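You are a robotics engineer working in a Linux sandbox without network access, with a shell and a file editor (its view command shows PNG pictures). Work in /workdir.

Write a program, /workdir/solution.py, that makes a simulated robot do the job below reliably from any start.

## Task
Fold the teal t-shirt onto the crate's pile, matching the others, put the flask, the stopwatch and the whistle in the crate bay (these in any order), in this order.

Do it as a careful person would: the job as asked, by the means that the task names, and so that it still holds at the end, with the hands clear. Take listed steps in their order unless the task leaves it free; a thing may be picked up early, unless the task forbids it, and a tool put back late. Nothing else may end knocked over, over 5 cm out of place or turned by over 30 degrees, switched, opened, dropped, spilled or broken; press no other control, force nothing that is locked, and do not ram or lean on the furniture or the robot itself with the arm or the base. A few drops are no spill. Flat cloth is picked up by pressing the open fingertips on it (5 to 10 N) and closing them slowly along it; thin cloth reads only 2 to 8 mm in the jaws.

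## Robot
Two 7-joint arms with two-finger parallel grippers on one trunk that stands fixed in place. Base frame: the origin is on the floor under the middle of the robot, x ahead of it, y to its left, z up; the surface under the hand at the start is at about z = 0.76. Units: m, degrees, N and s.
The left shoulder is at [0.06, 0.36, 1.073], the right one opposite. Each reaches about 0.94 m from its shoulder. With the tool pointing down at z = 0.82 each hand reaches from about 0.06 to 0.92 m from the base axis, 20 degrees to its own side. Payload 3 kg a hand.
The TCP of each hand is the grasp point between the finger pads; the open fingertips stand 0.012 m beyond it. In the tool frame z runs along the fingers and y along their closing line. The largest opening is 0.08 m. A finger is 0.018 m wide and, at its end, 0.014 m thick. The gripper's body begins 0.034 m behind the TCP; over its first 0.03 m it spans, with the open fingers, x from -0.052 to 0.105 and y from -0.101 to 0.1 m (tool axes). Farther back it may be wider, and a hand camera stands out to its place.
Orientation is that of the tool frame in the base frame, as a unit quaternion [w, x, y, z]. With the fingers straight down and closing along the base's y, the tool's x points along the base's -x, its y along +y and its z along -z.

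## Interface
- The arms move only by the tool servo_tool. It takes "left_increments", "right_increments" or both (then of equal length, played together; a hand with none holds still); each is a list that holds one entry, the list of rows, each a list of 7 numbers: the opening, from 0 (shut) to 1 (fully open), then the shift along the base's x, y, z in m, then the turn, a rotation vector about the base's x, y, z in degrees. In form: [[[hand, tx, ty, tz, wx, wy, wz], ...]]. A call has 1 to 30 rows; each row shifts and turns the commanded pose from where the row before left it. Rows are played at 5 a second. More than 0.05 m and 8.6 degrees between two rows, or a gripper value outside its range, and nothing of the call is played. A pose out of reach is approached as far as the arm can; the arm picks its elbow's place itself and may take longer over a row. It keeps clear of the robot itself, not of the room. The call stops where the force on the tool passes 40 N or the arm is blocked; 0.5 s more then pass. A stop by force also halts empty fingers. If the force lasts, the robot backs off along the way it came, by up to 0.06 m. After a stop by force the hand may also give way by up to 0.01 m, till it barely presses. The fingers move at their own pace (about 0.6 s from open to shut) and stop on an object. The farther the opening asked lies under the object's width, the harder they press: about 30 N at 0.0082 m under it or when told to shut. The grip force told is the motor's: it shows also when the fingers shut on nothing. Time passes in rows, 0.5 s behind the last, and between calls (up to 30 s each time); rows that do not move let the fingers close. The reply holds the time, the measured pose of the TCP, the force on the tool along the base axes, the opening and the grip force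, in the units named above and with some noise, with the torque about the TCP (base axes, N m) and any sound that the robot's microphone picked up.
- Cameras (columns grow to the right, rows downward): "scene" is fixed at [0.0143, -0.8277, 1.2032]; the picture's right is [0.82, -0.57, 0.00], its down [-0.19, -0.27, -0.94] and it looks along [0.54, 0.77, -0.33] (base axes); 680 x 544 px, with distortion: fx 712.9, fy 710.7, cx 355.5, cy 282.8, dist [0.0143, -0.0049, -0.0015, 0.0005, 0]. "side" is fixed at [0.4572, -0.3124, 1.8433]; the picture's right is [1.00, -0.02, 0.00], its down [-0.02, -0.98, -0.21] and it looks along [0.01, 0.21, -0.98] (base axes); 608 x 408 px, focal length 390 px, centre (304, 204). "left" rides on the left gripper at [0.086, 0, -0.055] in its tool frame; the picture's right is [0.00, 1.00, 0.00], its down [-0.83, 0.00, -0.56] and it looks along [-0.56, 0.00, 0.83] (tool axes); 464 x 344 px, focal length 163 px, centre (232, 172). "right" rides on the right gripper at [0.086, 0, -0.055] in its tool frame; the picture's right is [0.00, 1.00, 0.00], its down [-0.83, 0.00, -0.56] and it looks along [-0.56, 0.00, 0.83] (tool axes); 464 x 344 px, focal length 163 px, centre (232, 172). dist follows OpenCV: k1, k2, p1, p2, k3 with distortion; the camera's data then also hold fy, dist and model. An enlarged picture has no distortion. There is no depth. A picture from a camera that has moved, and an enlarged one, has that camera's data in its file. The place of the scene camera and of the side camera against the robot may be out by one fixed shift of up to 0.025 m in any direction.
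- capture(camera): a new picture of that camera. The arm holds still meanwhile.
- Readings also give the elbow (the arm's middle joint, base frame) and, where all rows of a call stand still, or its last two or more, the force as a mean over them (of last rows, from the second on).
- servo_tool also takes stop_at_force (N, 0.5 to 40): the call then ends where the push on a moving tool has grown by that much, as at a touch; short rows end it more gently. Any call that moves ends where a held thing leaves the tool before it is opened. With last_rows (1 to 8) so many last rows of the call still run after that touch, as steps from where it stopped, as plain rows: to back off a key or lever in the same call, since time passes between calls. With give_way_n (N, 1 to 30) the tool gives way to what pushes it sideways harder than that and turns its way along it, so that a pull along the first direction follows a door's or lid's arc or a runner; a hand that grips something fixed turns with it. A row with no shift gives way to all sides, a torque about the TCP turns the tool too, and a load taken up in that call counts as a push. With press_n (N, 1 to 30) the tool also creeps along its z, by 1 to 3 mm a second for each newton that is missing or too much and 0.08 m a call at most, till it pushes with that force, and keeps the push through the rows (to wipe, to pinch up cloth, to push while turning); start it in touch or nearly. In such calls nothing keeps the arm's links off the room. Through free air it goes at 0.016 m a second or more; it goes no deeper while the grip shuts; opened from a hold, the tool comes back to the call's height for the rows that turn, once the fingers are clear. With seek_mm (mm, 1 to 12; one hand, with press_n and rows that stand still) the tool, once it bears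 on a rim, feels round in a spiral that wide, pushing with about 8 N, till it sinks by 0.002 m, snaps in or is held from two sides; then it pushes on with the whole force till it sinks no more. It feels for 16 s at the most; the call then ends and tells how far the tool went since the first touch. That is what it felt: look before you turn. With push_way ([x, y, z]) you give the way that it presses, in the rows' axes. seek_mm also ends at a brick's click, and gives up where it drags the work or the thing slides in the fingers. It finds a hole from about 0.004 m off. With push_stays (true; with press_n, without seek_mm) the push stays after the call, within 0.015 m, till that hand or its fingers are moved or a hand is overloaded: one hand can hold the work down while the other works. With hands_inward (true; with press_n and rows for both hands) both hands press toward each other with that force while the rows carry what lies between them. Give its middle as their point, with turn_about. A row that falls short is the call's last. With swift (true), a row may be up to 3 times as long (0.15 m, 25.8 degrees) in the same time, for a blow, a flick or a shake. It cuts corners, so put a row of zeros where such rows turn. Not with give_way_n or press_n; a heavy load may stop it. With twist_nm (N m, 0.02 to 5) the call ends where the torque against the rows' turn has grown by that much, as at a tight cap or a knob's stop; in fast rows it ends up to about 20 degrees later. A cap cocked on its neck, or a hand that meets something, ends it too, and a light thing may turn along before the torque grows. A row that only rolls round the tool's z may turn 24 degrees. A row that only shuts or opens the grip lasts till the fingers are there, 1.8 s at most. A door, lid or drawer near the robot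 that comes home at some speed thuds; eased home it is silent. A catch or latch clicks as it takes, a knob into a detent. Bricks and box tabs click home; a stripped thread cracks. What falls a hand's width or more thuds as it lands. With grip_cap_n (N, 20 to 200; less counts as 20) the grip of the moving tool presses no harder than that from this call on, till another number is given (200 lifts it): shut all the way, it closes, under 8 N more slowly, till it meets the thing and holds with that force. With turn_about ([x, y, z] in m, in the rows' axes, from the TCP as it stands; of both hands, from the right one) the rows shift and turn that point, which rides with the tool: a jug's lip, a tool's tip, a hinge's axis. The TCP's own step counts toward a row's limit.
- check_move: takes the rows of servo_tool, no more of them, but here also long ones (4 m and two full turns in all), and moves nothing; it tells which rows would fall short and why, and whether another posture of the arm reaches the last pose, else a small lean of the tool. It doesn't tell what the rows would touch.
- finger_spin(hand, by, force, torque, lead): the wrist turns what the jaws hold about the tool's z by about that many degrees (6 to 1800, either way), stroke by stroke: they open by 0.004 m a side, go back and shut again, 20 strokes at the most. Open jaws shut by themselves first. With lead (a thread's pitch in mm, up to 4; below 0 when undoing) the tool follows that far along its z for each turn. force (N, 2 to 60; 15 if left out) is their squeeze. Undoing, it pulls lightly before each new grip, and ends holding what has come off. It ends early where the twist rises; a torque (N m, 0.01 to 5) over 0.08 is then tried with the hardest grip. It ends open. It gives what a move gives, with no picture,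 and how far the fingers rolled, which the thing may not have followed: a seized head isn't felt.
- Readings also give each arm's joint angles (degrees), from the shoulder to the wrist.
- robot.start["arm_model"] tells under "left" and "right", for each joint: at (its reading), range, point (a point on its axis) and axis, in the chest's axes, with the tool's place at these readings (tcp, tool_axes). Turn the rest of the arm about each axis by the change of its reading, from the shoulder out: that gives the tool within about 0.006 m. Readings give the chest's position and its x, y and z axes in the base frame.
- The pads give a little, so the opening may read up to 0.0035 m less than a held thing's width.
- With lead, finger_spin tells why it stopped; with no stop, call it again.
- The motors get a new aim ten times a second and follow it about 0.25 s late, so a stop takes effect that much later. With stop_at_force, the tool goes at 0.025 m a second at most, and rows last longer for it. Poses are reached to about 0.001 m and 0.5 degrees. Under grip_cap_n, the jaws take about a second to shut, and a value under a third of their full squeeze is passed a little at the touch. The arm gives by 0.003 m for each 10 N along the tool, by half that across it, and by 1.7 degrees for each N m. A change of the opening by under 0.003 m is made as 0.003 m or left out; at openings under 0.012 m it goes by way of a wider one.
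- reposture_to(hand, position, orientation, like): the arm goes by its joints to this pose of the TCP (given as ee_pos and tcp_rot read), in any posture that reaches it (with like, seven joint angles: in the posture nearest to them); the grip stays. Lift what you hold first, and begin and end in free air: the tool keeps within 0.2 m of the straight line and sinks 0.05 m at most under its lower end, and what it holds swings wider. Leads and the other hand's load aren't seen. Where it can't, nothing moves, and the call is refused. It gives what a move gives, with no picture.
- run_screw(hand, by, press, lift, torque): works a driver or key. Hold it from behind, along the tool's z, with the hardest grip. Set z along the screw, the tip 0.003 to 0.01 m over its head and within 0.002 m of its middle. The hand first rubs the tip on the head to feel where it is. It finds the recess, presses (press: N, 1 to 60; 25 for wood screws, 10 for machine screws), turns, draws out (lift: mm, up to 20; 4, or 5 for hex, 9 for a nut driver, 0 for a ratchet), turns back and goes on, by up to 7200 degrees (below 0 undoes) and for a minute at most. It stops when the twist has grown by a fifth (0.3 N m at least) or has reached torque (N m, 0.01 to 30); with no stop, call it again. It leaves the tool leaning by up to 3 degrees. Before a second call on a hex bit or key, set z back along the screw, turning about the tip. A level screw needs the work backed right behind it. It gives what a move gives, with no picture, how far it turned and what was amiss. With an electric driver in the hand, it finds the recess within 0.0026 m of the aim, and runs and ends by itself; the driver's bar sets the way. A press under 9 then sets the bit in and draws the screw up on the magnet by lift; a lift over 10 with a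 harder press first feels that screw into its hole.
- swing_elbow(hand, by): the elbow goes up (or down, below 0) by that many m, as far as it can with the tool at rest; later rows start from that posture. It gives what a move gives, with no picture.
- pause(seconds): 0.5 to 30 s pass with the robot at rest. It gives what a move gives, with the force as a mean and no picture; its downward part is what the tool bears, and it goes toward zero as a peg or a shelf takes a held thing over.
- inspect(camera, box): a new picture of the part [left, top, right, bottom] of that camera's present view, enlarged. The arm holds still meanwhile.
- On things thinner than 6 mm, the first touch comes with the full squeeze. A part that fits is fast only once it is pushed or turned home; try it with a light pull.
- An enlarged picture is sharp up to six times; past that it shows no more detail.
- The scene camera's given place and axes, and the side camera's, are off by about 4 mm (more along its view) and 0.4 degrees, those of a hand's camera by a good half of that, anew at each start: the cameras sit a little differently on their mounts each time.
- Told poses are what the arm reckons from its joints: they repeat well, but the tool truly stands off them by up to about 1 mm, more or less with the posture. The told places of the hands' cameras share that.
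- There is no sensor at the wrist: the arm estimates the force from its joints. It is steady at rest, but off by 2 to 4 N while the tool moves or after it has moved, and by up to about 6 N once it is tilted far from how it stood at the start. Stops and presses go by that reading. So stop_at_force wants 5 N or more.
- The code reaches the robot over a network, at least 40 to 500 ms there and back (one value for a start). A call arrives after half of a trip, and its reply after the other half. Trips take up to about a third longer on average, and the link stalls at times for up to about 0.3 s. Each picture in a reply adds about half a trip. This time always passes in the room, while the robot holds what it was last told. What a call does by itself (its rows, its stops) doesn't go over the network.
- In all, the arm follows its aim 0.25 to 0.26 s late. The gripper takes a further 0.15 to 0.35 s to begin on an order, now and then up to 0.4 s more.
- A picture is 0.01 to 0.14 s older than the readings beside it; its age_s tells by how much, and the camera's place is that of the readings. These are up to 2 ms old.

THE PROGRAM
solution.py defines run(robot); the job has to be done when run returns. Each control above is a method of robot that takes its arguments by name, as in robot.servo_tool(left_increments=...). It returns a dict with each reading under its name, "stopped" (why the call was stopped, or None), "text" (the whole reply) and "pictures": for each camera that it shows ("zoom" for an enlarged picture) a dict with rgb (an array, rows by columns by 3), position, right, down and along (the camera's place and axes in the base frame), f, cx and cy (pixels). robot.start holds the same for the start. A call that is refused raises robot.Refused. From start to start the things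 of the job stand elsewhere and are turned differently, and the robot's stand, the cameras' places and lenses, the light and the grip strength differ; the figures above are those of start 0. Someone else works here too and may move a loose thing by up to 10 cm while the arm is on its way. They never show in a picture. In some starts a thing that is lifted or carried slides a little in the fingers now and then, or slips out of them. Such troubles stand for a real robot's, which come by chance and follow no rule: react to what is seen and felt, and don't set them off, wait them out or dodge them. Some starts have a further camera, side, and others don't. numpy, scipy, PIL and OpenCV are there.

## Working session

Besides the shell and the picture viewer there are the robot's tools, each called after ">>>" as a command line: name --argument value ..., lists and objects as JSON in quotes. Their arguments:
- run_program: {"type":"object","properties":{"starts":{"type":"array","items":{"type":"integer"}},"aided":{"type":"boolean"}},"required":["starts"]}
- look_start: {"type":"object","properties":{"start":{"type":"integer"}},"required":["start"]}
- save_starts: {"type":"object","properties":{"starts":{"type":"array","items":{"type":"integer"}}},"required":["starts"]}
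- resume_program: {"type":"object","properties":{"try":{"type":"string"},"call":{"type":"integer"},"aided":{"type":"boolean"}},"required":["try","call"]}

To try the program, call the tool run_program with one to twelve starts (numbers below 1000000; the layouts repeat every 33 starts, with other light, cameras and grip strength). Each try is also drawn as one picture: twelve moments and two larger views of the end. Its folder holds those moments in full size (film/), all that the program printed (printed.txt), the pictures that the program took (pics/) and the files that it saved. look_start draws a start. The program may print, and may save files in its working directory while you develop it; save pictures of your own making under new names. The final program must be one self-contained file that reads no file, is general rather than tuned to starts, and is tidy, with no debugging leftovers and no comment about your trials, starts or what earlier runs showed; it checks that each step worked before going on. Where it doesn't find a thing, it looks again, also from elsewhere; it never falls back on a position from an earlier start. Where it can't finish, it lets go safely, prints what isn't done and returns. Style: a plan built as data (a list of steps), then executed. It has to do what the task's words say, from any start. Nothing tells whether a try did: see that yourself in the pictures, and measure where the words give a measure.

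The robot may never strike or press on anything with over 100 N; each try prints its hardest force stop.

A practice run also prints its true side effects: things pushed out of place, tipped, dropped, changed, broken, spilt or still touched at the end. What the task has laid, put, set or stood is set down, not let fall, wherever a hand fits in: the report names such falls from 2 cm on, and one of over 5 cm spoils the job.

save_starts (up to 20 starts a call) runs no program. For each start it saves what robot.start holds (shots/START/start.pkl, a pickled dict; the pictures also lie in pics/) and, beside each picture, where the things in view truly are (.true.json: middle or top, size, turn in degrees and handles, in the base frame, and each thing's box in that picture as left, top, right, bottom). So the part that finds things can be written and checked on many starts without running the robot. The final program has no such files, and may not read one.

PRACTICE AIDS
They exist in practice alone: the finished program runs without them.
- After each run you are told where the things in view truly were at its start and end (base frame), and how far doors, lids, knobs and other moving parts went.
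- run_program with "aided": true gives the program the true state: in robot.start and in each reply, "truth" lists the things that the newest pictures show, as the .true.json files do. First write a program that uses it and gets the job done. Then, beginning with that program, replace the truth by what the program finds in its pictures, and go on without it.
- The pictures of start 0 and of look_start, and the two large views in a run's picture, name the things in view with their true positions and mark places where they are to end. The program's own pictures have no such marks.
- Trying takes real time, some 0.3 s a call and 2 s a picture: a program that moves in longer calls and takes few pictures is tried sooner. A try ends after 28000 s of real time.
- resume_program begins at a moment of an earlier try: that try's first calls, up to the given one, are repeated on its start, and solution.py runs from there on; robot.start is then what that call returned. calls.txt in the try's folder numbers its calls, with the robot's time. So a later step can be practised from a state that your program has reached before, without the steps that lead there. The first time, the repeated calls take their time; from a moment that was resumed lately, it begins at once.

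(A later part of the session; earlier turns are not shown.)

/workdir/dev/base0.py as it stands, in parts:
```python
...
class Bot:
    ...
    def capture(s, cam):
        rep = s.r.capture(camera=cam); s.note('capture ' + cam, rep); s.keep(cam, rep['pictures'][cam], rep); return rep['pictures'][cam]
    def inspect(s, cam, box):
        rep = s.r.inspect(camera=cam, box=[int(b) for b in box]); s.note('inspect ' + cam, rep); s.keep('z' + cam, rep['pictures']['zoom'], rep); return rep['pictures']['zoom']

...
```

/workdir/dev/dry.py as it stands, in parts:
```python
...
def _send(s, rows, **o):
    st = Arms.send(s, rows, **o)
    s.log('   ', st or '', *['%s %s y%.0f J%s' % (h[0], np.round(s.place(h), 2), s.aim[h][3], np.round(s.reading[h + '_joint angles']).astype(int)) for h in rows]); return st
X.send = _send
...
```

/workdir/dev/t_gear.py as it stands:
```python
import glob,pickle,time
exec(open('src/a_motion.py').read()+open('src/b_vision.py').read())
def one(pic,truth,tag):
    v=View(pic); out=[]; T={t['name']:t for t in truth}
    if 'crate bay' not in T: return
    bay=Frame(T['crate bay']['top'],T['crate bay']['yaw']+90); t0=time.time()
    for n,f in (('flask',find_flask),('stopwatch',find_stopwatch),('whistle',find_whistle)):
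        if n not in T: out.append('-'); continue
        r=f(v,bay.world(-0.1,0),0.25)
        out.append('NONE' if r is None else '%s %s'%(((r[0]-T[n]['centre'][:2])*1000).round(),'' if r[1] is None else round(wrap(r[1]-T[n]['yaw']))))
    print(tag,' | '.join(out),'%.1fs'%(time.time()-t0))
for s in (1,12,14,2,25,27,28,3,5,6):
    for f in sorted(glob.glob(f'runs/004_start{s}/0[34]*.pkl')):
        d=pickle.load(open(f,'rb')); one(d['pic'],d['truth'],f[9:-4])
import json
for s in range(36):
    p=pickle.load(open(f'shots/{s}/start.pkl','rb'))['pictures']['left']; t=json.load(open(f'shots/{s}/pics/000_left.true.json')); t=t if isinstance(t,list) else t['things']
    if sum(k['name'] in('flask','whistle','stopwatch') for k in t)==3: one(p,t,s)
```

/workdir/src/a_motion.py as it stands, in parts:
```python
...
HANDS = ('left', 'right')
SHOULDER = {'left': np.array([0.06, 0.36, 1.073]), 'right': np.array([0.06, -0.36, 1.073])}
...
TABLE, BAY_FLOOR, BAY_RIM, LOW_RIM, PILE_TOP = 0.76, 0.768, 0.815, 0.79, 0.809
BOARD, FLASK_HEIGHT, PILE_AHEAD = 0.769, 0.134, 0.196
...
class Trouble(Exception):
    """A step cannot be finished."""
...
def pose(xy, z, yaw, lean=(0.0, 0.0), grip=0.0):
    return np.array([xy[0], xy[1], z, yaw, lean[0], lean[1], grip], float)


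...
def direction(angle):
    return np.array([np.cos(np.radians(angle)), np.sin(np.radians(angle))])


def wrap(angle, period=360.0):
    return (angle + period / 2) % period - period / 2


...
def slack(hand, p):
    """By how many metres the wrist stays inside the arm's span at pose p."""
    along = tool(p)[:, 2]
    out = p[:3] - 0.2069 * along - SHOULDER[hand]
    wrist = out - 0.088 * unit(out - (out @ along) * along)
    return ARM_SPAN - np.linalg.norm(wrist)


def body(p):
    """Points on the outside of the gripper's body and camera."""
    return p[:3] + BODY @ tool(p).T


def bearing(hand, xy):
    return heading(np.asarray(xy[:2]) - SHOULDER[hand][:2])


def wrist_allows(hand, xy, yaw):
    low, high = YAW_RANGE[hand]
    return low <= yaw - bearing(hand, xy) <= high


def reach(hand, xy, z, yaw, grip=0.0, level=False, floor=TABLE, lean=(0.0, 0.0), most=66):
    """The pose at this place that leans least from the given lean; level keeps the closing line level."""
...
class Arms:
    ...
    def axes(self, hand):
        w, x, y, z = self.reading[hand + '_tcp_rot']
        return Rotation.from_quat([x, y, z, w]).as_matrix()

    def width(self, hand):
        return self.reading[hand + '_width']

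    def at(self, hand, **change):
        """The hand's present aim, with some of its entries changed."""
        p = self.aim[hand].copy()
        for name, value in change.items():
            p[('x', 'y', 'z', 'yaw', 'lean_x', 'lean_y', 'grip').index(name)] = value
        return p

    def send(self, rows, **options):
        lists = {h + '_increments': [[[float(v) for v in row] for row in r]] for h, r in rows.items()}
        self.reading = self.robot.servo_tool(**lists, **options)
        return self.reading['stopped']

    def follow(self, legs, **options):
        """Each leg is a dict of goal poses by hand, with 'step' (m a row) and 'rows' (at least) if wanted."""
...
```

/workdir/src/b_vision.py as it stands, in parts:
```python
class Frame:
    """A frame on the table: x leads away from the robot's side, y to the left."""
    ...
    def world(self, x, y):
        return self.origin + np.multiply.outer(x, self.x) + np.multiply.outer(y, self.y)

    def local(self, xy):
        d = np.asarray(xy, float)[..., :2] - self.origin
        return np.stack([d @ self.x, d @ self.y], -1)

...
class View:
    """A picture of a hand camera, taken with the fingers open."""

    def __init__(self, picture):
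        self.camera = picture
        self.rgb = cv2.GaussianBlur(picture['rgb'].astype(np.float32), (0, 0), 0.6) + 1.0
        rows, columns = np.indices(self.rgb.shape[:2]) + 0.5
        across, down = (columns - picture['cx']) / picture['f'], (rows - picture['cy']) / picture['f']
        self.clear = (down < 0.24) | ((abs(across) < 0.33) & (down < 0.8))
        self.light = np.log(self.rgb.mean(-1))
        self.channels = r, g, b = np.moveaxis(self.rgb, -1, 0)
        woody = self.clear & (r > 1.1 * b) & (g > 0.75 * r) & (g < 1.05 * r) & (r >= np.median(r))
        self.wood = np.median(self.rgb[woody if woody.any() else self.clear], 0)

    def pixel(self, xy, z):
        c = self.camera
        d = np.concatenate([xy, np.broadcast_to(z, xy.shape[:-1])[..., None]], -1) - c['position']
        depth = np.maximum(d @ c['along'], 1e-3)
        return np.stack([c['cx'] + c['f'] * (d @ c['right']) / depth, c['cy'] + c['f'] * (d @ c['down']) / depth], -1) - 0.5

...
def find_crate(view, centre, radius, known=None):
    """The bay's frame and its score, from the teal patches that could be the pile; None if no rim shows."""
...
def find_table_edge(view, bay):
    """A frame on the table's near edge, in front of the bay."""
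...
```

```bash
cd /workdir; cat dev/e5.py
```

```text
def duo(x, half, floor=TABLE):
    return lambda bx, by, z, **k: {'left': reach('left', x.W(bx, by + half), z, -90, lean=-12 * x.ey, floor=floor), 'right': reach('right', x.W(bx, by - half), z, 90, lean=12 * x.ey, floor=floor), **k}
def limit(two, by, z, hi=0.4): return max([b for b in np.arange(-0.17, hi, 0.005) if min(slack(h, two(b, by, z)[h]) for h in HANDS) >= 0] or [-1])
def grab_pair(x, l, r, op=0.5, z=0.783, push=8):
    x.go([{'left': pose(x.W(l[0], l[1] + 0.07), 0.98, -90, grip=op), 'right': pose(x.W(r[0], r[1] - 0.07), 0.98, 90, grip=op)}])
    x.grab({'left': (x.W(*l), -90, x.ex, -12 * x.ey), 'right': (x.W(*r), 90, x.ex, 12 * x.ey)}, op, z=z, push=push)
def near_edge(Q, by): return Q[abs(Q[:, 1] - by) < 0.008, 0].min()
def hitch(x, mid, by):
    a = -0.15; two = duo(x, 0.088); grab_pair(x, (a, mid + 0.088), (a, mid - 0.088))
    x.go([two(a + 0.02, mid, 0.81, step=0.03), two(a + 0.6 * by, mid, 0.83, step=0.03), two(a + by, mid, 0.80, step=0.03)]); x.let_go(HANDS)
def half_fold(x, mid, hem):
    two = duo(x, 0.088); l, r = [(max(near_edge(x.Q, mid + s * 0.088) + 0.008, -0.168), mid + s * 0.088) for s in (1, -1)]
    grab_pair(x, l, r); end = min(hem - 0.03, limit(two, mid, 0.80)); sh = end - 0.415; fold = end - 0.21; x.log('half', l, r, sh, end)
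    x.go([two(sh, mid, 0.83, step=0.03), two(sh + 0.04, mid, 0.89, step=0.035), two(fold - 0.07, mid, 0.95, step=0.035), two(fold + 0.02, mid, 0.96, step=0.035), two(end - 0.05, mid, 0.875, step=0.035), two(end, mid, 0.80, step=0.03)])
    x.let_go(HANDS); return fold
def fold_edge(x):
    Q = x.Q; band = Q[Q[:, 0] < np.percentile(Q[:, 0], 0.5) + 0.04]; lo, hi = np.percentile(band[:, 1], [0.5, 99.5]); mid = (lo + hi) / 2
    half = max(0.085, (hi - lo) / 2 - 0.02); l, r = [(near_edge(Q, mid + s * half) + 0.008, mid + s * half) for s in (1, -1)]
    x.log('fold edge', hi - lo, l, r); grab_pair(x, l, r, 0.6, 0.785, 9); return (l[0] + r[0]) / 2, mid, half
def lay(x, two, b0, mid, near, by, base, travel):
    far = min(limit(two, by, base + 0.25), near + 0.235); x.log('lay far', far, 'want', near + 0.235)
    x.go([two(b0 + 0.02, mid, 0.86, step=0.03), two(b0 + 0.08, mid, 0.97, step=0.03), two(b0 + 0.1, mid, travel), two(far, by, travel, step=0.03), two(far, by, base + 0.24, step=0.02),
          two(far - 0.015, by, base + 0.205, step=0.015), two(near + 0.06, by, base + 0.08, step=0.025), two(near + 0.008, by, base + 0.028, step=0.02)])
    x.let_go(HANDS)
def shift_piece(x, to, how):
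    Q = x.Q; mid = np.percentile(Q[:, 1], [2, 98]).mean(); bx = np.percentile(Q[:, 0], [2, 98]).mean(); d = to - mid
    if how == 'relay':
        b0, mid, half = fold_edge(x); two = duo(x, half); lay(x, two, b0, mid, max(-0.175, min(b0, limit(two, to, 1.0) - 0.235)), to, 0.76, 1.02)
    elif how == 'press':
        a = x.W(bx, mid - 0.07); away(x, 'left'); x.go([{'right': pose(a, 0.86, 90, grip=1)}, {'right': pose(a, 0.79, 90, grip=1), 'step': 0.03}])
        x.send({'right': [[1, 0, 0, 0, 0, 0, 0]] * 4 + [[1, *(d / 12 * x.ey), 0, 0, 0, 0]] * 12}, press_n=4); x.aim['right'][:3] = x.place('right'); x.go([{'right': x.at('right', z=0.88)}])
    else:
        a = x.W(bx, edge_at(Q, bx, -1) + 0.008); away(x, 'left'); x.grab({'right': (a, 0, x.ey)}, 0.7, 0.785, 9)
        x.go([{'right': pose(a + d * x.ey, 0.785, 0), 'step': 0.02}]); x.let_go(['right'])
def crate_plan(x):
    two = duo(x, 0.085, 0.82); board = x.B(np.array(x.T['gear board']['centre'])); past = board[1] - 0.13 - 0.14 - 0.02
    for dy in np.arange(0, -0.185, -0.02):
        if limit(two, dy, 1.05) >= 0.31: return 0.0, dy
    if limit(two, -0.18, 1.05) >= 0.28: return -0.015, -0.18
    return max(-0.13, min(0, limit(two, past, 1.05) - 0.315)), past
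def slide(x, path):
    h = 'left'; away(x, 'right'); ln = 10 * x.ex; P = lambda d, z, g: pose(x.W(-0.015 + d[0], 0.137 + d[1]), z, -180, ln, g)
    x.go([{h: x.at(h, z=max(1.0, x.aim[h][2]))}, {h: P(path[0], 1.0, 0.4)}, {h: P(path[0], 0.803, 0.4), 'step': 0.035}]); x.go([{h: x.at(h, grip=0), 'rows': 3}])
    x.go([{h: P(d, 0.803, 0), 'step': 0.018} for d in path[1:]]); x.let_go([h], 0.4, 0.2)
    x.take(x.robot.capture(camera=h)); c = x.T['squad crate']; x.log('crate', x.B(np.array(c['centre'])) - [0.144, 0], c['yaw'], 'want', path[-1])
def run(robot):
    x = X(robot); s = start_no(); x.cy = -0.445
    try:
        c1(x); two = hem_hang(x)
        most = max(b for b in np.arange(0, 0.305, 0.005) if slack('left', two(b, 0.805)['left']) >= 0); x.log('most', most)
        if most < 0.28: x.go([two(-0.23, 1.25), two(-0.2, 0.95), two(-0.1, 0.85), two(most, 0.805)])
        else: x.go([two(-0.17, 1.25), two(-0.16, 1.2), two(0.1, 0.97), two(most, 0.795)])
        x.let_go(HANDS); Q = see(x, 'c2')
        hem = np.percentile(Q[:, 0], 99.5); mid = (edge_at(Q, hem - 0.06, 1) + edge_at(Q, hem - 0.06, -1)) / 2; top = hem - 0.478; x.log('hem', hem, 'mid', mid, 'top', top)
        for sgn in (1, -1): mirror_fold(x, hem - 0.035, sgn, mid, 0.108)
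        see(x, 'hems')
        for sgn in (1, -1): mirror_fold(x, max(top + 0.15, -0.158), sgn, mid)
        see(x, 'sleeves')
        if top + 0.03 < -0.175:
            hitch(x, mid, -0.16 - top); Q = see(x, 'hitch')
            for sgn in (1, -1): mirror_fold(x, -0.16 + 0.1, sgn, mid, 0.11)
            see(x, 'tucked')
        fold = half_fold(x, mid, hem); see(x, 'halved', x.W(fold + 0.12, mid))
        dx, dy = crate_plan(x); x.log('crate plan', dx, dy); to = dy - 0.14 - 0.02 - 0.11
        if to < mid - 0.012:
            shift_piece(x, to, {1: 'relay', 21: 'press', 16: 'drag', 13: 'press'}.get(s, 'press')); see(x, 'shifted', x.W(fold + 0.1, to))
        path = [(0, 0), (0, dy), (dx, dy)]
        if dy: slide(x, path)
        pile = x.B(np.array(x.T['folded teal t-shirt']['centre'])); b0, mid, half = fold_edge(x)
        lay(x, duo(x, half, 0.82), b0, mid, pile[0] - 0.12, pile[1], 0.81, 1.08)
        if dy: slide(x, path[::-1])
        x.overview('pile', x.W(0.196, 0), 'left', half=0.24, zz=0.82)
    except Exception:
        import traceback; x.log(traceback.format_exc()); print('error')
```

```bash
cd /workdir; cat dev/sheet.py; ls runs | tr '\n' ' '; ls runs/009_start21; grep -v '^ *[0-9]* *[0-9.]*     ' runs/009_start21/log.txt | cut -c1-260 | head -50
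```

```text
import sys,glob,cv2,numpy as np
# python3 dev/sheet.py RUN width skip-words starts...
run,w,skip=sys.argv[1],int(sys.argv[2]),sys.argv[3].split(',')
rows=[]
for s in sys.argv[4:]:
    fs=[f for f in sorted(glob.glob(f'/workdir/runs/{run}_start{s}/v*.png')) if not any(k and k in f.split('/')[-1] for k in skip)]
    rows.append([cv2.resize(cv2.imread(f),(w,w),interpolation=cv2.INTER_AREA) for f in fs])
n=max(map(len,rows)); out=np.zeros((w*len(rows),w*n,3),np.uint8)
for i,r in enumerate(rows):
    for j,im in enumerate(r): out[i*w:(i+1)*w,j*w:(j+1)*w]=im
cv2.imwrite('/workdir/tmp/a.png',out)
003_start0 004_start1 004_start12 004_start14 004_start2 004_start25 004_start27 004_start28 004_start3 004_start5 004_start6 004_start8 004_start9 005_start11 005_start18 005_start29 005_start32 005_start8 005_start9 006_start11 006_start18 006_start23 006_start29 006_start32 006_start9 007_start1 007_start16 007_start21 007_start30 007_start8 007_start9 008_start8 009_start1 009_start13 009_start16 009_start21 009_start30 009_start8 010_start8 011_start13 01_c1.pkl
02_c2.pkl
03_hems.pkl
04_sleeves.pkl
05_hitch.pkl
06_tucked.pkl
07_halved.pkl
08_shifted.pkl
09_pile.pkl
calls.txt
film
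film.png
log.txt
pics
printed.txt
solution.py
v01_c1.png
v02_c2.png
v03_hems.png
v04_sleeves.png
v05_hitch.png
v06_tucked.png
v07_halved.png
v08_shifted.png
v09_pile.png
  125   9.0 PINCH try 0 dur 3.6 right w0.0046 z0.7738 lean[0. 0.] slack0.130
  350  16.7 PINCH try 0 dur 3.7 left w0.0042 z0.7770 lean[  0. -20.] slack0.001
  560  28.7 ## c1 own [[-0.15, -0.261], [-0.152, -0.599], [0.138, -0.677], [0.142, -0.209]] neck [0.018, -0.435] top 0.818 open 0.67 corners [[-0.154, -0.6], [0.162, -0.681], [0.165, -0.209], [-0.15, -0.261]] {}
  687  40.4 PINCH try 0 dur 4.7 left w0.0028 z0.7747 lean[0. 0.] slack0.140 right w0.0028 z0.7742 lean[0. 0.] slack0.258
  762  44.3 most 0.12
  912  55.9 ## c2 own [[0.148, -0.278], [0.135, -0.612], [-0.231, -0.656], [-0.221, -0.279]] neck [-0.196, -0.439] top 0.785 open 0.73 corners [[0.136, -0.623], [0.156, -0.283], [-0.21, -0.241], [-0.227, -0.663]] {}
  912  55.9 hem 0.15200000000000047 mid -0.4519999999999996 top -0.3259999999999995
  912  55.9 fold at 0.117 edge 0.164
  996  66.0 PINCH try 0 dur 3.4 right w0.0032 z0.7769 lean[26. -0.] slack0.002
 1058  70.8 fold at 0.117 edge -0.164
 1209  85.2 PINCH try 0 dur 8.4 right w0.0018 z0.7747 lean[0. 0.] slack0.002
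 1289  92.9 ## hems own [[0.14, -0.415], [0.138, -0.5], [-0.216, -0.637], [-0.209, -0.274]] neck [-0.2, -0.434] top 0.791 open 0.57 corners [[-0.215, -0.651], [0.159, -0.56], [0.164, -0.367], [-0.208, -0.229]] {}
 1289  92.9 fold at -0.158 edge 0.193
 1452 105.1 PINCH try 0 dur 8.9 right w0.0063 z0.7762 lean[0. 0.] slack0.162
 1523 109.8 fold at -0.158 edge -0.191
 1579 115.1 PINCH try 0 dur 3.2 right w0.0018 z0.7751 lean[0. 0.] slack0.273
 1674 122.2 ## sleeves own [[0.127, -0.44], [0.129, -0.502], [-0.21, -0.47], [-0.211, -0.444]] neck [-0.2, -0.431] top 0.796 open 0.46 corners [[-0.229, -0.547], [0.156, -0.56], [0.163, -0.368], [-0.235, -0.35]] {}
 1808 133.3 PINCH try 0 dur 4.5 left w0.0046 z0.7782 lean[ -0. -12.] slack0.117 right w0.0035 z0.7775 lean[ 0. 12.] slack0.264
 1902 141.7 ## hitch own [[0.134, -0.446], [0.134, -0.509], [-0.044, -0.462], [-0.057, -0.45]] neck [-0.143, -0.433] top 0.813 open 0.38 corners [[0.158, -0.567], [0.172, -0.374], [-0.104, -0.336], [-0.128, -0.546]] {}
 1902 141.7 fold at -0.06 edge 0.097
 1902 141.7 fold at -0.06 edge -0.097
 1906 143.0 ## tucked own [[0.134, -0.446], [0.134, -0.509], [-0.044, -0.462], [-0.057, -0.45]] neck [-0.143, -0.433] top 0.813 open 0.38 corners [[0.158, -0.567], [0.172, -0.374], [-0.104, -0.336], [-0.128, -0.546]] {}
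 2093 157.6 PINCH try 0 dur 9.1 left w0.0000 z0.7769 lean[ -0. -12.] slack0.092 right w0.0024 z0.7772 lean[ 0. 12.] slack0.240
 2207 165.9 PINCH try 1 dur 6.5 left w0.0021 z0.7775 lean[ -0. -12.] slack0.086
 2208 165.9 half (np.float64(-0.11799999999999977), np.float64(-0.36399999999999966)) (np.float64(-0.12599999999999978), np.float64(-0.5399999999999996)) -0.33999999999999975 0.0750000000000002
 2338 179.4 ## halved own [[0.065, -0.436], [0.066, -0.501], [-0.079, -0.577], [-0.065, -0.326]] neck [0.111, -0.442] top 0.803 open 0.31 corners [[0.085, -0.561], [0.094, -0.349], [-0.112, -0.324], [-0.128, -0.563]] {}
 2346 179.4 crate plan -0.11999999999999969 -0.32300000000000006
 2452 200.0 ## shifted own [[0.063, -0.562], [0.065, -0.632], [-0.078, -0.707], [-0.071, -0.455]] neck [0.108, -0.568] top 0.799 open 0.32 corners [[0.086, -0.688], [0.09, -0.474], [-0.118, -0.455], [-0.128, -0.694]] {}
 2509 220.7 crate [-0.119 -0.321] -90.0 want (np.float64(-0.11999999999999969), np.float64(-0.32300000000000006))
 2509 220.7 fold edge 0.23878000000000021 (np.float64(-0.11499999999999955), np.float64(-0.47899999999999965)) (np.float64(-0.12299999999999955), np.float64(-0.6777799999999998))
 2721 239.9 PINCH try 0 dur 13.1 left w0.0059 z0.7845 lean[ -0. -12.] slack0.016 right w0.0059 z0.7804 lean[ 0. 12.] slack0.231
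 2721 239.9 lay far 0.19299999999999995 want 0.19299999999999995
 2922 272.1 crate [-0.003 -0.005] -91.0 want (0, 0)
 2932 277.9 ## pile own [[0.282, 0.019], [0.274, -0.06], [0.127, -0.125], [0.15, 0.117]] neck [0.295, 0.017] top 0.845 open 0.32 corners [[0.069, -0.114], [0.288, -0.114], [0.3, 0.095], [0.077, 0.12]] {}
```

```bash
cd /workdir; python3 dev/sheet.py 009 240 zzz 1 8 13 16 21 30
```

```text
(no output)
```

View /workdir/tmp/a.png

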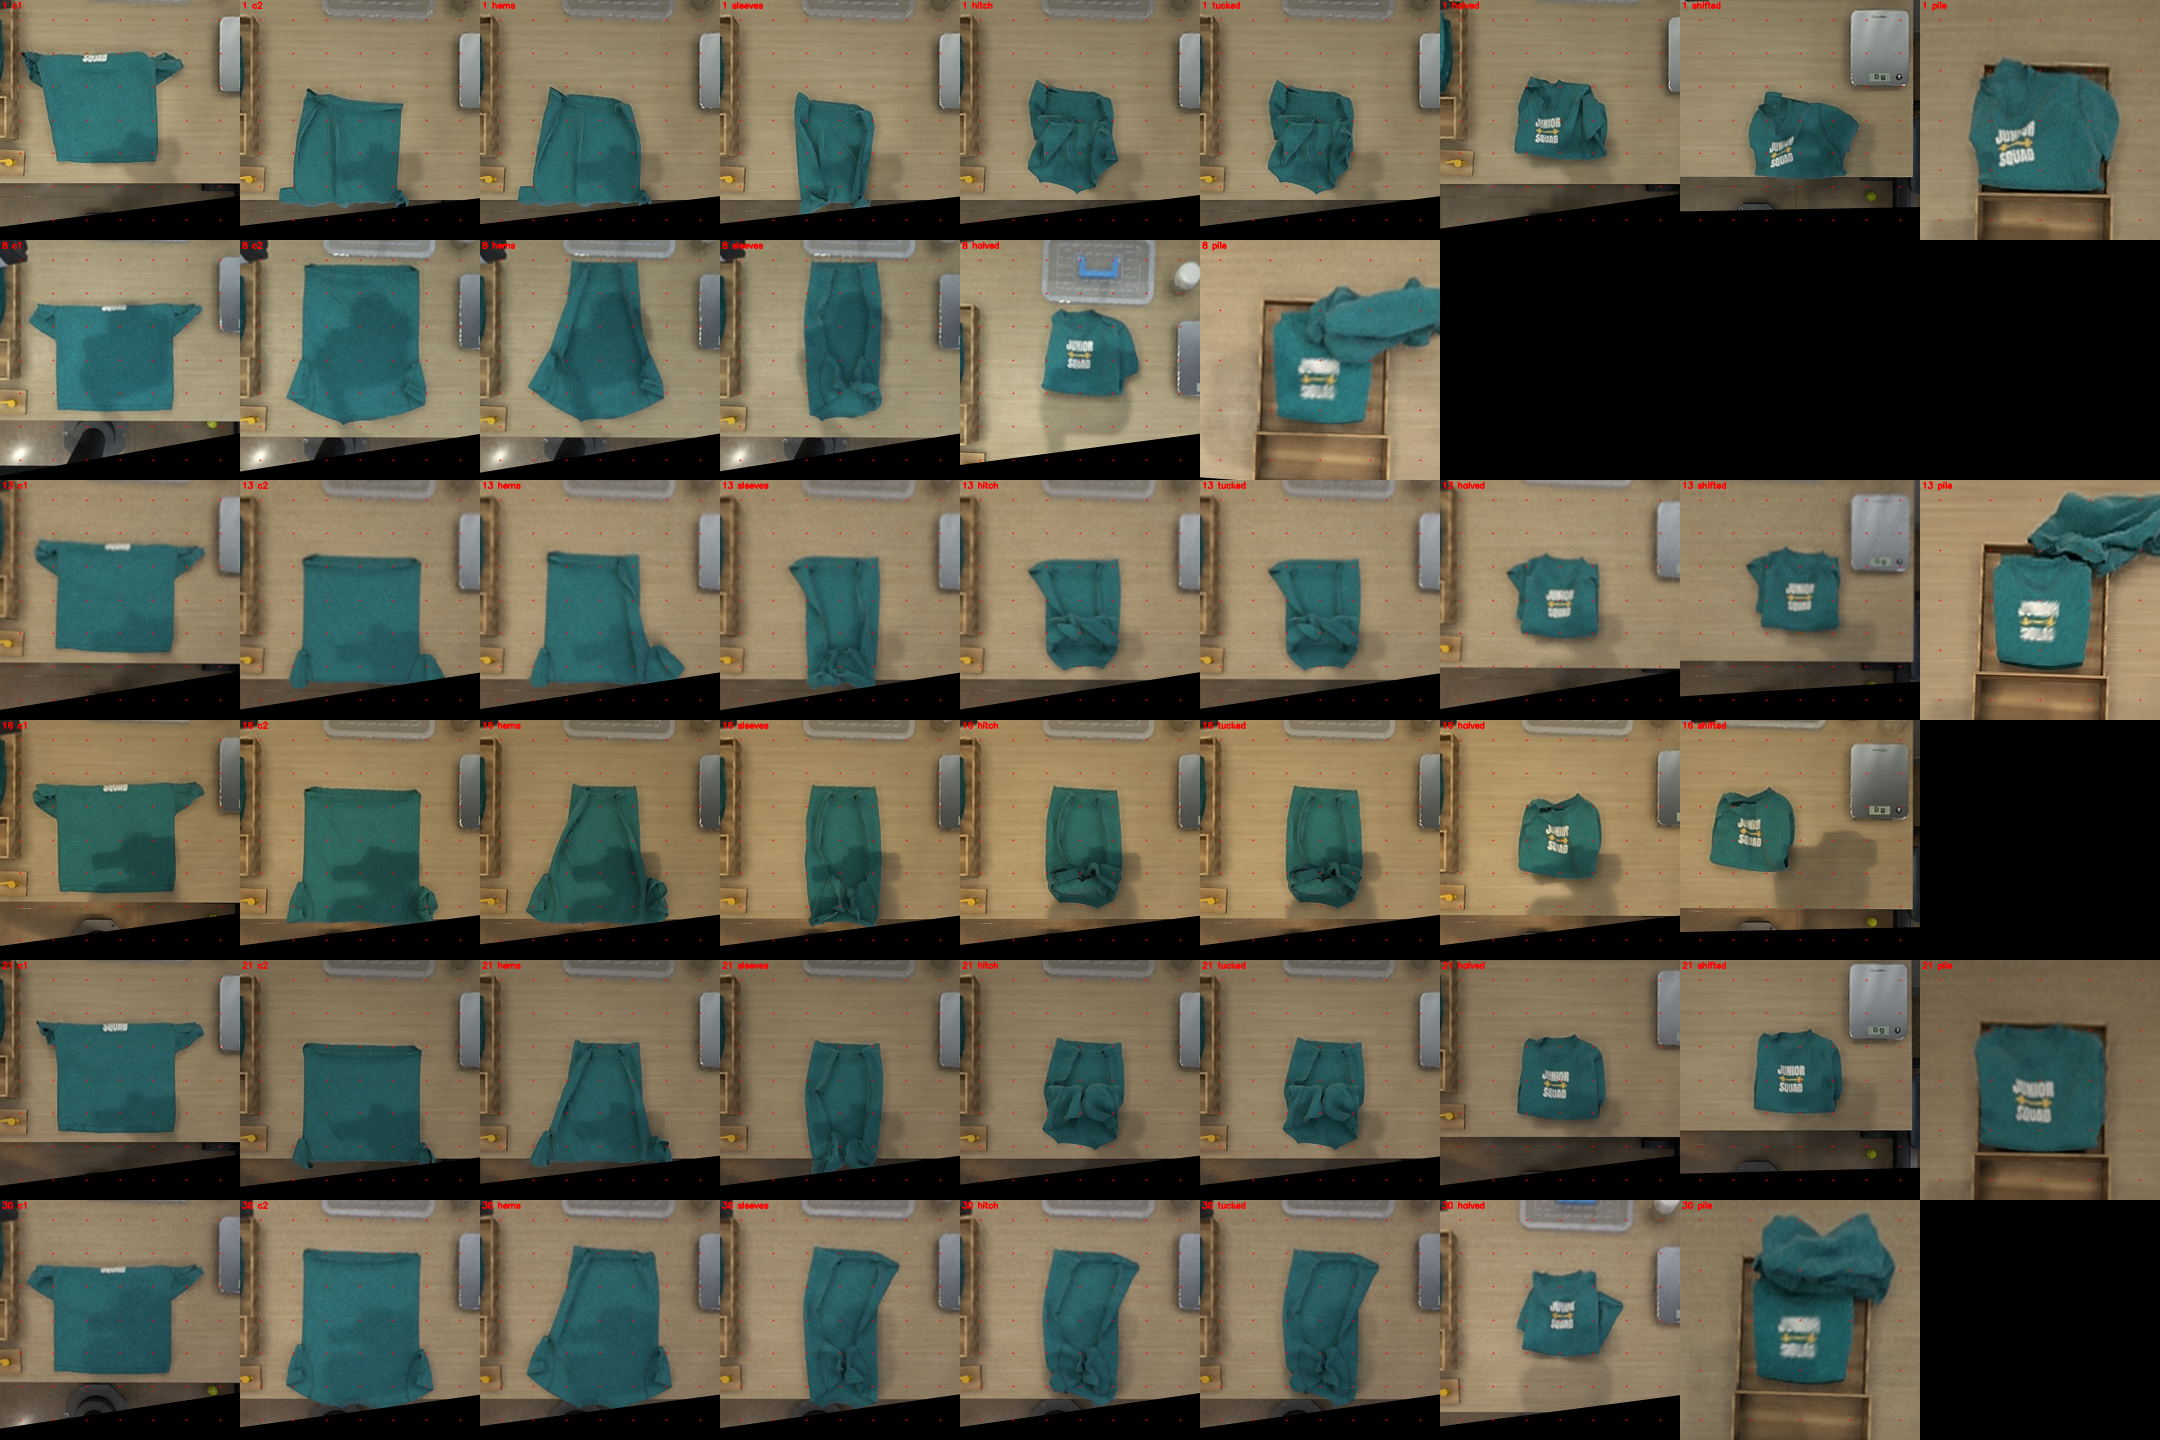

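```bash
cd /workdir; cat > src/c_room.py <<'EOF'


class Room(Arms):
    """Looks round, and keeps what it has found."""

    def __init__(self, robot):
        super().__init__(robot)
        self.bay = self.edge = None

    def go(self, *legs, **options):
        return self.follow(legs, **options)

    def untwist(self, hand):
        """Brings the elbow back over the line from shoulder to wrist; the hand must be in free air."""
        joints, p = self.reading[hand + '_joint angles'], self.aim[hand]
        if abs(joints[2]) < 18 or p[2] < 0.95:
            return
        side, way = (1 if hand == 'right' else -1), bearing(hand, p)
        like = [side * way, joints[1], 0.0, joints[3], 0.0, joints[5], float(np.clip(side * (way - p[3]), -200, 200))]
        try:
            self.reading = self.robot.reposture_to(hand=hand, position=list(self.reading[hand + '_ee_pos']), orientation=list(self.reading[hand + '_tcp_rot']), like=[float(a) for a in like])
        except self.robot.Refused:
            pass

    def rest(self, hand):
        return pose([0.40, 0.46 if hand == 'left' else -0.50], 1.15, 0.0, grip=self.aim[hand][6])

    def travel(self, goals, clear=0.97):
        """Takes empty hands to their goals over everything on the table; a hand without a goal makes room."""
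        goals = {h: goals[h] if h in goals else self.rest(h) for h in HANDS}
        goals = {h: p for h, p in goals.items() if abs(p - self.aim[h]).max() > 0.002}
        far = [h for h, p in goals.items() if np.linalg.norm(p[:2] - self.aim[h][:2]) > 0.12 or abs(p[3] - self.aim[h][3]) > 30]
        legs = [{h: self.at(h, z=clear) for h in far if self.aim[h][2] < clear - 0.01},
                {h: np.array([*p[:2], max(p[2], clear) if h in far else p[2], *p[3:]]) for h, p in goals.items()},
                {h: goals[h] for h in far if goals[h][2] < clear}]
        stopped = self.go(*filter(None, legs)) if goals else None
        for h in goals:
            self.untwist(h)
        return stopped

    def nearest_hand(self, xy):
        return min(HANDS, key=lambda h: abs(np.linalg.norm(xy - SHOULDER[h][:2]) - 0.5))

    def picture(self, hand):
        return View(self.robot.capture(camera=hand)['pictures'][hand])

    def close_up(self, hand, view, xy, z, radius):
        """An enlarged picture round a place that the hand's last view shows."""
        corners = view.pixel(xy + radius * direction(np.arange(0, 360, 45)).T, z)
        size = np.array(view.rgb.shape[1::-1])
        low, high = np.clip(corners.min(0), 0, size), np.clip(corners.max(0), 0, size)
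        if (high - low).min() < 30:
            return view
        near = View(self.robot.inspect(camera=hand, box=[int(v) for v in (*low, *high)])['pictures']['zoom'], view.wood)
        return near

    def look(self, xy, hand=None, z=1.2):
        """A view from above of the place xy."""
        hand = hand or self.nearest_hand(xy)
        yaw = 0.5 * bearing(hand, xy)
        for tilt in (16, 12, 8, 4, 0, -5, -10, -15, -20):
            p = pose(xy + (0.009 * tilt - 0.077) * direction(yaw), z, yaw, -tilt * direction(yaw), 1.0)
            if slack(hand, p) > 0.01:
                break
        self.travel({hand: p})
        return self.picture(hand)

    def survey(self):
        """Finds the crate and the table's edge."""
        for turn, x in ((0, 0.42), (45, 0.42), (-45, 0.42), (0, 0.55)):
            self.travel({h: pose([x, y], 1.3, turn, grip=1.0) for h, y in zip(HANDS, (0.33, -0.33))})
            leads = [find_crate(self.picture(h), np.array([0.65, y]), 0.66) for h, y in zip(HANDS, (0.33, -0.33))]
            for lead, _ in sorted(filter(None, leads), key=lambda fit: -fit[1]):
                for z in (1.14, 1.22):
                    view = self.look(lead.world(0.03, -0.03), z=z)
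                    fit = find_crate(view, lead.world(PILE_AHEAD, 0), 0.3, lead)
                    self.edge = find_table_edge(view, fit[0]) if fit and fit[1] > 0.11 else None
                    if self.edge:
                        self.bay = fit[0]
                        return
        raise Trouble('the crate was not found')

    def find_bay(self):
        """Measures the crate's place anew, and gives the view."""
        for z, x in ((1.14, 0.03), (1.22, 0.1), (1.1, -0.03)):
            view = self.look(self.bay.world(x, 0), z=z)
            fit = find_crate(view, self.bay.world(PILE_AHEAD, 0), 0.3, self.bay)
            if fit and fit[1] > 0.09:
                self.bay = fit[0]
                return view
        self.survey()
        return self.look(self.bay.world(0.03, 0), z=1.14)
EOF
grep -n "inspect\|zoom" dev/p1.py dev/p2.py dev/t_gear.py | head; ls runs/004_start1 | head -40; python3 - <<'EOF'
import json,glob
for f in sorted(glob.glob('/workdir/shots/0/pics/*side.true.json'))[:1]:
    for t in json.load(open(f)): 
        if any(k in t['name'] for k in ('flask','stopw','whist','board','bay')): print(t)
EOF
```

```text
dev/p1.py:10:    z = b.inspect('left', [u[0] - 100, u[1] - 80, u[0] + 100, u[1] + 80]); print({k: (v if k != 'rgb' else v.shape) for k, v in z.items()})
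dev/p1.py:12:    z = b.inspect('right', [u[0] - 110, u[1] - 100, u[0] + 110, u[1] + 100]); print({k: (v if k != 'rgb' else v.shape) for k, v in z.items()})
dev/p2.py:46:    b.inspect('left', [u[0] - 130, u[1] - 130, u[0] + 130, u[1] + 130])
dev/p2.py:61:        b.inspect(h, [u[0] - 116, u[1] - 86, u[0] + 116, u[1] + 86])
01_left.pkl
02_right.pkl
03_left.pkl
04_zleft.pkl
05_right.pkl
06_zright.pkl
calls.txt
film
film.png
pics
printed.txt
solution.pyTraceback (most recent call last):
  File "<stdin>", line 4, in <module>
  File "<stdin>", line 4, in <genexpr>
TypeError: string indices must be integers, not 'str'
```

```bash
cd /workdir; python3 - <<'EOF'
import json,glob,pickle
d=json.load(open(glob.glob('/workdir/shots/0/pics/*side.true.json')[0]))
print(d.keys())
for v in d.values():
    if isinstance(v,list):
        for t in v:
            if any(k in t['name'] for k in ('flask','stopw','whist','board','bay')): print(t)
z=pickle.load(open('runs/004_start1/04_zleft.pkl','rb')); print(z.keys()); print({k:(v if k!='rgb' else v.shape) for k,v in z['pic'].items()})
EOF
cat dev/t_gear.py
```

```text
dict_keys(['time_s', 'things'])
{'name': 'flask', 'centre': [0.511, 0.303, 0.836], 'size': [0.05, 0.05, 0.134], 'yaw': -97.0, 'tilt': 0, 'foot_top_z': [0.769, 0.903], 'box': [304, 50, 322, 88]}
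{'name': 'crate bay', 'top': [0.636, 0.21, 0.768], 'size': [0.268, 0.1], 'yaw': -90.0}
{'name': 'stopwatch', 'centre': [0.513, 0.213, 0.778], 'size': [0.052, 0.06, 0.018], 'yaw': -89.0, 'tilt': 0, 'foot_top_z': [0.769, 0.787], 'box': [304, 99, 325, 116]}
{'name': 'whistle', 'centre': [0.511, 0.123, 0.778], 'size': [0.045, 0.021, 0.018], 'yaw': -77.0, 'tilt': 0, 'foot_top_z': [0.769, 0.787], 'box': [312, 127, 319, 144]}
{'name': 'gear board', 'centre': [0.512, 0.21, 0.764], 'size': [0.26, 0.075, 0.009], 'yaw': -89.0, 'tilt': 0, 'foot_top_z': [0.76, 0.769], 'box': [300, 70, 329, 152]}
dict_keys(['pic', 'truth', 'read'])
{'position': array([0.6176, 0.2609, 1.1936]), 'right': array([-4.0e-04,  1.0e+00,  2.2e-03]), 'down': array([ 9.463e-01, -3.000e-04,  3.234e-01]), 'along': array([ 0.3234,  0.0022, -0.9463]), 'f': 326.5, 'cx': 234.0, 'cy': 230.0, 'age_s': 0.022, 'rgb': (344, 464, 3)}
import glob,pickle,time
exec(open('src/a_motion.py').read()+open('src/b_vision.py').read())
def one(pic,truth,tag):
    v=View(pic); out=[]; T={t['name']:t for t in truth}
    if 'crate bay' not in T: return
    bay=Frame(T['crate bay']['top'],T['crate bay']['yaw']+90); t0=time.time()
    for n,f in (('flask',find_flask),('stopwatch',find_stopwatch),('whistle',find_whistle)):
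        if n not in T: out.append('-'); continue
        r=f(v,bay.world(-0.1,0),0.25)
        out.append('NONE' if r is None else '%s %s'%(((r[0]-T[n]['centre'][:2])*1000).round(),'' if r[1] is None else round(wrap(r[1]-T[n]['yaw']))))
    print(tag,' | '.join(out),'%.1fs'%(time.time()-t0))
for s in (1,12,14,2,25,27,28,3,5,6):
    for f in sorted(glob.glob(f'runs/004_start{s}/0[34]*.pkl')):
        d=pickle.load(open(f,'rb')); one(d['pic'],d['truth'],f[9:-4])
import json
for s in range(36):
    p=pickle.load(open(f'shots/{s}/start.pkl','rb'))['pictures']['left']; t=json.load(open(f'shots/{s}/pics/000_left.true.json')); t=t if isinstance(t,list) else t['things']
    if sum(k['name'] in('flask','whistle','stopwatch') for k in t)==3: one(p,t,s)
```

```bash
cd /workdir; python3 - <<'EOF'
s=open('src/b_vision.py').read()
s=s.replace("def __init__(self, picture):\n        self.camera","def __init__(self, picture, wood=None):\n        self.camera")
s=s.replace("self.wood = np.median(self.rgb[woody if woody.any() else self.clear], 0)","self.wood = np.median(self.rgb[woody if woody.any() else self.clear], 0) if wood is None else wood")
open('src/b_vision.py','w').write(s)
s=open('src/c_room.py').read()
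s=s.replace("        near = View(","        return View(").replace("view.wood)\n        return near\n","view.wood)\n")
open('src/c_room.py','w').write(s)
EOF
cat > src/d_gear.py <<'EOF'


GEAR = {
    'flask': dict(find=find_flask, width=(0.036, 0.056), opening=1.0, radius=0.026, slot=0.1, hold=0.108),
    'stopwatch': dict(find=find_stopwatch, width=(0.044, 0.058), opening=0.9, radius=0.034, slot=-0.04, hold=0.015),
    'whistle': dict(find=find_whistle, width=(0.011, 0.028), opening=0.55, radius=0.034, slot=-0.1, hold=0.015),
}


class Gear(Room):
    """Puts the small things in the crate's bay."""

    def in_bay(self, xy):
        return bool((abs(self.bay.local(xy)) < [0.05, 0.134]).all())

    def spot(self, name, view, hand, centre, radius):
        """Place and direction of a thing, taken from an enlarged picture where that shows it."""
        find = GEAR[name]['find']
        rough = find(view, centre, radius)
        near = self.close_up(hand, view, rough[0] if rough else centre, BOARD + 0.02, 0.13 if rough else radius)
        return find(near, rough[0] if rough else centre, 0.04 if rough else radius) or rough

    def search(self, name):
        """Looks for a thing in front of the crate, then farther round it."""
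        for x, y, z, radius in ((-0.08, 0.0, 1.1, 0.2), (-0.04, 0.15, 1.06, 0.2), (-0.04, -0.15, 1.06, 0.2), (0.0, 0.0, 1.2, 0.32),
                                (0.1, 0.3, 1.1, 0.25), (0.1, -0.3, 1.1, 0.25)):
            centre = self.bay.world(x, y)
            hand = self.nearest_hand(centre)
            view = self.look(centre, hand, z)
            found = self.spot(name, view, hand, centre, radius)
            if found:
                others = {n: GEAR[n]['find'](view, centre, radius) for n in GEAR if n != name}
                return found, {n: f[0] for n, f in others.items() if f}
        raise Trouble('the %s was not found' % name)

    def grasp_yaw(self, name, hand, xy, way, others):
        """The turn of the hand that grips the thing rightly and leaves the most room round fingers and body."""
        def room(yaw):
            frame = Frame(xy, yaw)
            fingers = frame.world(*np.meshgrid([-0.01, 0.01], np.array([-1, 1]) * (0.04 * GEAR[name]['opening'] + 0.016)))
            gaps = [(abs(self.bay.local(fingers) - [0.144, 0.0]) - [0.2, 0.14]).max(-1).min()]
            for n, place in others.items():
                tall = n == 'flask'
                outline = body(pose(xy, 0.0, yaw))[:, :2] if tall else fingers
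                gaps.append(np.linalg.norm(outline - place, axis=-1).min() - GEAR[n]['radius'])
            return min(*gaps, 0.02) - 1e-5 * abs(wrap(yaw - self.bay.yaw))
        offsets = {'flask': np.arange(0, 360, 15), 'whistle': (0, 180), 'stopwatch': (0, 15, -15, 30, -30, 180, 165, 195, 150, 210)}[name]
        yaws = [(self.bay.yaw if way is None else way) + o + 360 * k for o in offsets for k in (-2, -1, 0, 1)]
        yaws = [y for y in yaws if wrist_allows(hand, xy, y)]
        return max(yaws, key=lambda y: room(y) - 1e-5 * abs(y - self.bay.yaw))

    def touch_down(self, hand, lowest):
        """Lowers the hand till it, or what it holds, meets something, and eases off."""
        rows = [[self.aim[hand][6], 0, 0, -0.004, 0, 0, 0]] * min(max(int(np.ceil((self.place(hand)[2] - lowest) / 0.004)), 1), 28)
        self.send({hand: rows}, stop_at_force=7)
        self.aim[hand][:3] = self.place(hand)

    def pick(self, name, hand, xy, way, others):
        """Takes the thing up; gives the height of the grip over its foot, or None if it is not in the hand."""
        kind = GEAR[name]
        for _ in range(4):
            yaw = self.grasp_yaw(name, hand, xy, way, others)
            self.travel({hand: reach(hand, xy, BOARD + kind['hold'] + 0.1, yaw, 1.0)})
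            found = self.spot(name, self.picture(hand), hand, xy, 0.13)
            if not found:
                return None
            moved = np.linalg.norm(found[0] - xy)
            xy, way = found
            if moved < 0.015:
                break
        if way is not None:
            yaw = min((self.grasp_yaw(name, hand, xy, way, others) + 180 * k for k in (-2, -1, 0, 1, 2)), key=lambda y: abs(y - yaw))
        z = BOARD + kind['hold']
        above = [{hand: reach(hand, xy, z + rise, yaw, kind['opening'], True), 'step': 0.025, 'rows': 3} for rise in (0.05, 0.012 * (name != 'flask'))]
        if self.go(*above):
            return None
        if name != 'flask':
            self.touch_down(hand, TABLE + 0.008)
            self.go({hand: self.at(hand, z=self.aim[hand][2] + 0.002)})
        height = self.aim[hand][2]
        self.go({hand: self.at(hand, grip=0.0), 'rows': 4}, grip_cap_n=40)
        if self.holds(name, hand):
            self.go({hand: self.at(hand, z=height + 0.03), 'step': 0.015}, {hand: self.at(hand, z=height + 0.09)})
        return height if self.holds(name, hand) else None

    def holds(self, name, hand):
        low, high = GEAR[name]['width']
        return low < self.width(hand) < high

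    def set_down(self, name, hand, height):
        xy = self.bay.world(0.0, GEAR[name]['slot'])
        yaws = [y for y in self.bay.yaw + np.array([0, -180, 180]) if wrist_allows(hand, xy, y)]
        yaw = yaws[0] if abs(yaws[0] - bearing(hand, xy)) < 100 else yaws[-1]
        over = max(height + 0.09, 0.95 if name != 'flask' else 0.0)
        stopped = self.go({hand: self.at(hand, z=over)}, {hand: reach(hand, xy, over, yaw), 'step': 0.035},
                          {hand: reach(hand, xy, height + 0.014, yaw, level=True), 'step': 0.022})
        if self.holds(name, hand) and not stopped:
            self.touch_down(hand, height - 0.025)
        self.open_and_leave(hand)

    def open_and_leave(self, hand):
        grip = min((self.width(hand) + 0.012) / 0.08, 1.0)
        self.go({hand: self.at(hand, grip=grip), 'rows': 4})
        self.go({hand: self.at(hand, z=self.aim[hand][2] + 0.05), 'step': 0.02}, {hand: self.at(hand, z=max(self.aim[hand][2] + 0.06, 0.98))})

    def stow(self, name):
        """Puts one thing in the bay, and looks that it lies there."""
        for _ in range(5):
            self.find_bay()
            (xy, way), others = self.search(name)
            if self.in_bay(xy):
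                return
            hand = self.nearest_hand((xy + self.bay.origin) / 2)
            height = self.pick(name, hand, xy, way, others)
            if height is None:
                self.open_and_leave(hand)
            else:
                self.set_down(name, hand, height)
        raise Trouble('the %s is not in the bay' % name)
EOF
cat > dev/wrap.py <<'EOF'


# ---- development wrapper: logging and pictures only
import os, time, pickle, traceback
T0 = time.time(); LOG = open('log.txt', 'w'); NOW = {'t': 0.0, 'n': 0}
START = os.getcwd().split('start')[-1].split('_')[0]
def log(*a): print('%5.0f %5.1f' % (time.time() - T0, NOW['t']), *a, file=LOG, flush=True)
def r3(v): return np.round(np.asarray(v, float), 3).tolist()
def ortho(pic, c, half, res, z, yaw):
    n = int(round(2 * half / res)); a = (np.arange(n) - n / 2) * res
    A, Bb = np.meshgrid(-a, -a, indexing='ij'); cs, sn = np.cos(np.radians(yaw)), np.sin(np.radians(yaw))
    d = np.stack([c[0] + cs * A - sn * Bb, c[1] + sn * A + cs * Bb, np.full_like(A, z)], -1) - pic['position']
    w = np.maximum(d @ pic['along'], 1e-3)
    im = cv2.remap(np.ascontiguousarray(pic['rgb'][:, :, ::-1]), (pic['cx'] - .5 + pic['f'] * (d @ pic['right']) / w).astype('f4'), (pic['cy'] - .5 + pic['f'] * (d @ pic['down']) / w).astype('f4'), cv2.INTER_CUBIC)
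    for g in np.arange(-.3, .31, .1):
        for k in np.arange(-.3, .31, .1): cv2.drawMarker(im, (int(n / 2 + g / res), int(n / 2 + k / res)), (0, 0, 255), cv2.MARKER_CROSS, 4)
    return im
def _wrap(cls, name, after=None, quiet=False):
    f = getattr(cls, name)
    def g(self, *a, **k):
        if not quiet: log('>', name, *[r3(v) if isinstance(v, (np.ndarray, float)) else v for v in a if not isinstance(v, (View, Frame, dict)) and not callable(v)])
        NOW.setdefault('stack', []).append(name)
        try: r = f(self, *a, **k)
        except Exception as e:
            log('  !', name, repr(e)); 
            if not isinstance(e, Trouble): log(traceback.format_exc())
            raise
        finally: NOW['stack'].pop()
        if after: after(self, r, *a, **k)
        return r
    setattr(cls, name, g)
def _sent(s, st, rows, **o):
    NOW['t'] = s.reading['time_s']
    log('   ', len(next(iter(rows.values()))), st or '', *['%s %s w%.4f f%s j3 %.0f' % (h[0], r3(s.place(h)), s.width(h), s.reading[h + '_force'], s.reading[h + '_joint angles'][2]) for h in rows])
def _went(s, st, *legs, **o):
    if st: log('STOPPED', st, {h: [round(float(slack(h, l[h])), 3) for l in legs if h in l] for h in HANDS}, [l[:200] for l in s.reading['text'].split('\n') if not l.startswith(('left_', 'right_', 'chest', 'time_s', 'truth', 'left joints', 'right joints'))][:2])
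def _looked(s, v, xy, *a, **k):
    tag = (NOW['stack'] or ['top'])[-1] if (NOW['stack'] or ['top'])[-1] != 'see' else NOW['stack'][-2]
    NOW['n'] += 1; cloth = 'see' in NOW['stack']
    pickle.dump({'pic': v.camera, 'xy': xy, 'bay': s.bay and (s.bay.origin, s.bay.yaw), 'edge': s.edge and (s.edge.origin, s.edge.yaw)}, open('%02d_%s.pkl' % (NOW['n'], tag), 'wb'))
    half = 0.36 if cloth else 0.26
    im = ortho(v.camera, xy, half, half / 240, 0.765 if cloth else 0.8, s.bay.yaw if s.bay else 0)
    cv2.putText(im, '%s %s' % (START, tag), (4, 22), 0, 0.8, (0, 0, 255), 2); cv2.imwrite('v%02d_%s.png' % (NOW['n'], tag), im)
_u = Room.untwist
def _untwist(s, h):
    j = s.reading[h + '_joint angles']; t = s.reading['time_s']; _u(s, h)
    if s.reading['time_s'] != t: log('untwist', h, j, '->', s.reading[h + '_joint angles'], 'dur %.1f' % (s.reading['time_s'] - t), s.reading['stopped'])
    elif abs(j[2]) > 18 and s.aim[h][2] > 0.95: log('untwist refused', h, j)
Room.untwist = _untwist
_wrap(Arms, 'send', _sent, True); _wrap(Room, 'go', _went, True); _wrap(Room, 'look', _looked, True)
_wrap(Arms, 'pinch', lambda s, r, hands, *a, **k: log('PINCH', *['%s w%.4f z%.4f lean%s yaw%.0f' % (h, s.width(h), s.place(h)[2], s.aim[h][4:6].round(), s.aim[h][3]) for h in hands]), True)
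_wrap(Room, 'survey', lambda s, r: log('bay', r3(s.bay.origin), r3(s.bay.yaw), 'edge', r3(s.bay.local(s.edge.origin)), r3(s.edge.yaw)))
_wrap(Room, 'find_bay', lambda s, r: log('bay', r3(s.bay.origin), r3(s.bay.yaw)))
_wrap(Gear, 'spot', lambda s, r, n, *a: log('spot', n, r and (r3(r[0]), r[1] and round(r[1]))), True)
for n in ('stow', 'search', 'set_down'): _wrap(Gear, n)
_wrap(Gear, 'pick', lambda s, r, *a: log('picked', r))
if 'Shirt' in globals():
    for n in DEV_STEPS if 'DEV_STEPS' in globals() else [n for n, f in vars(Shirt).items() if callable(f) and not n.startswith('_') and n not in ('pair', 'farthest', 'spare')]: _wrap(Shirt, n)
EOF
cat > dev/g1.py <<'EOF'
def run(robot):
    j = Gear(robot)
    try:
        j.survey()
        for n in GEAR: j.stow(n)
    except Exception as e: print(repr(e))
EOF
cat src/a_motion.py src/b_vision.py src/c_room.py src/d_gear.py dev/wrap.py dev/g1.py > solution.py; python3 -c "import ast;ast.parse(open('solution.py').read())"
```

```text
(no output)
```

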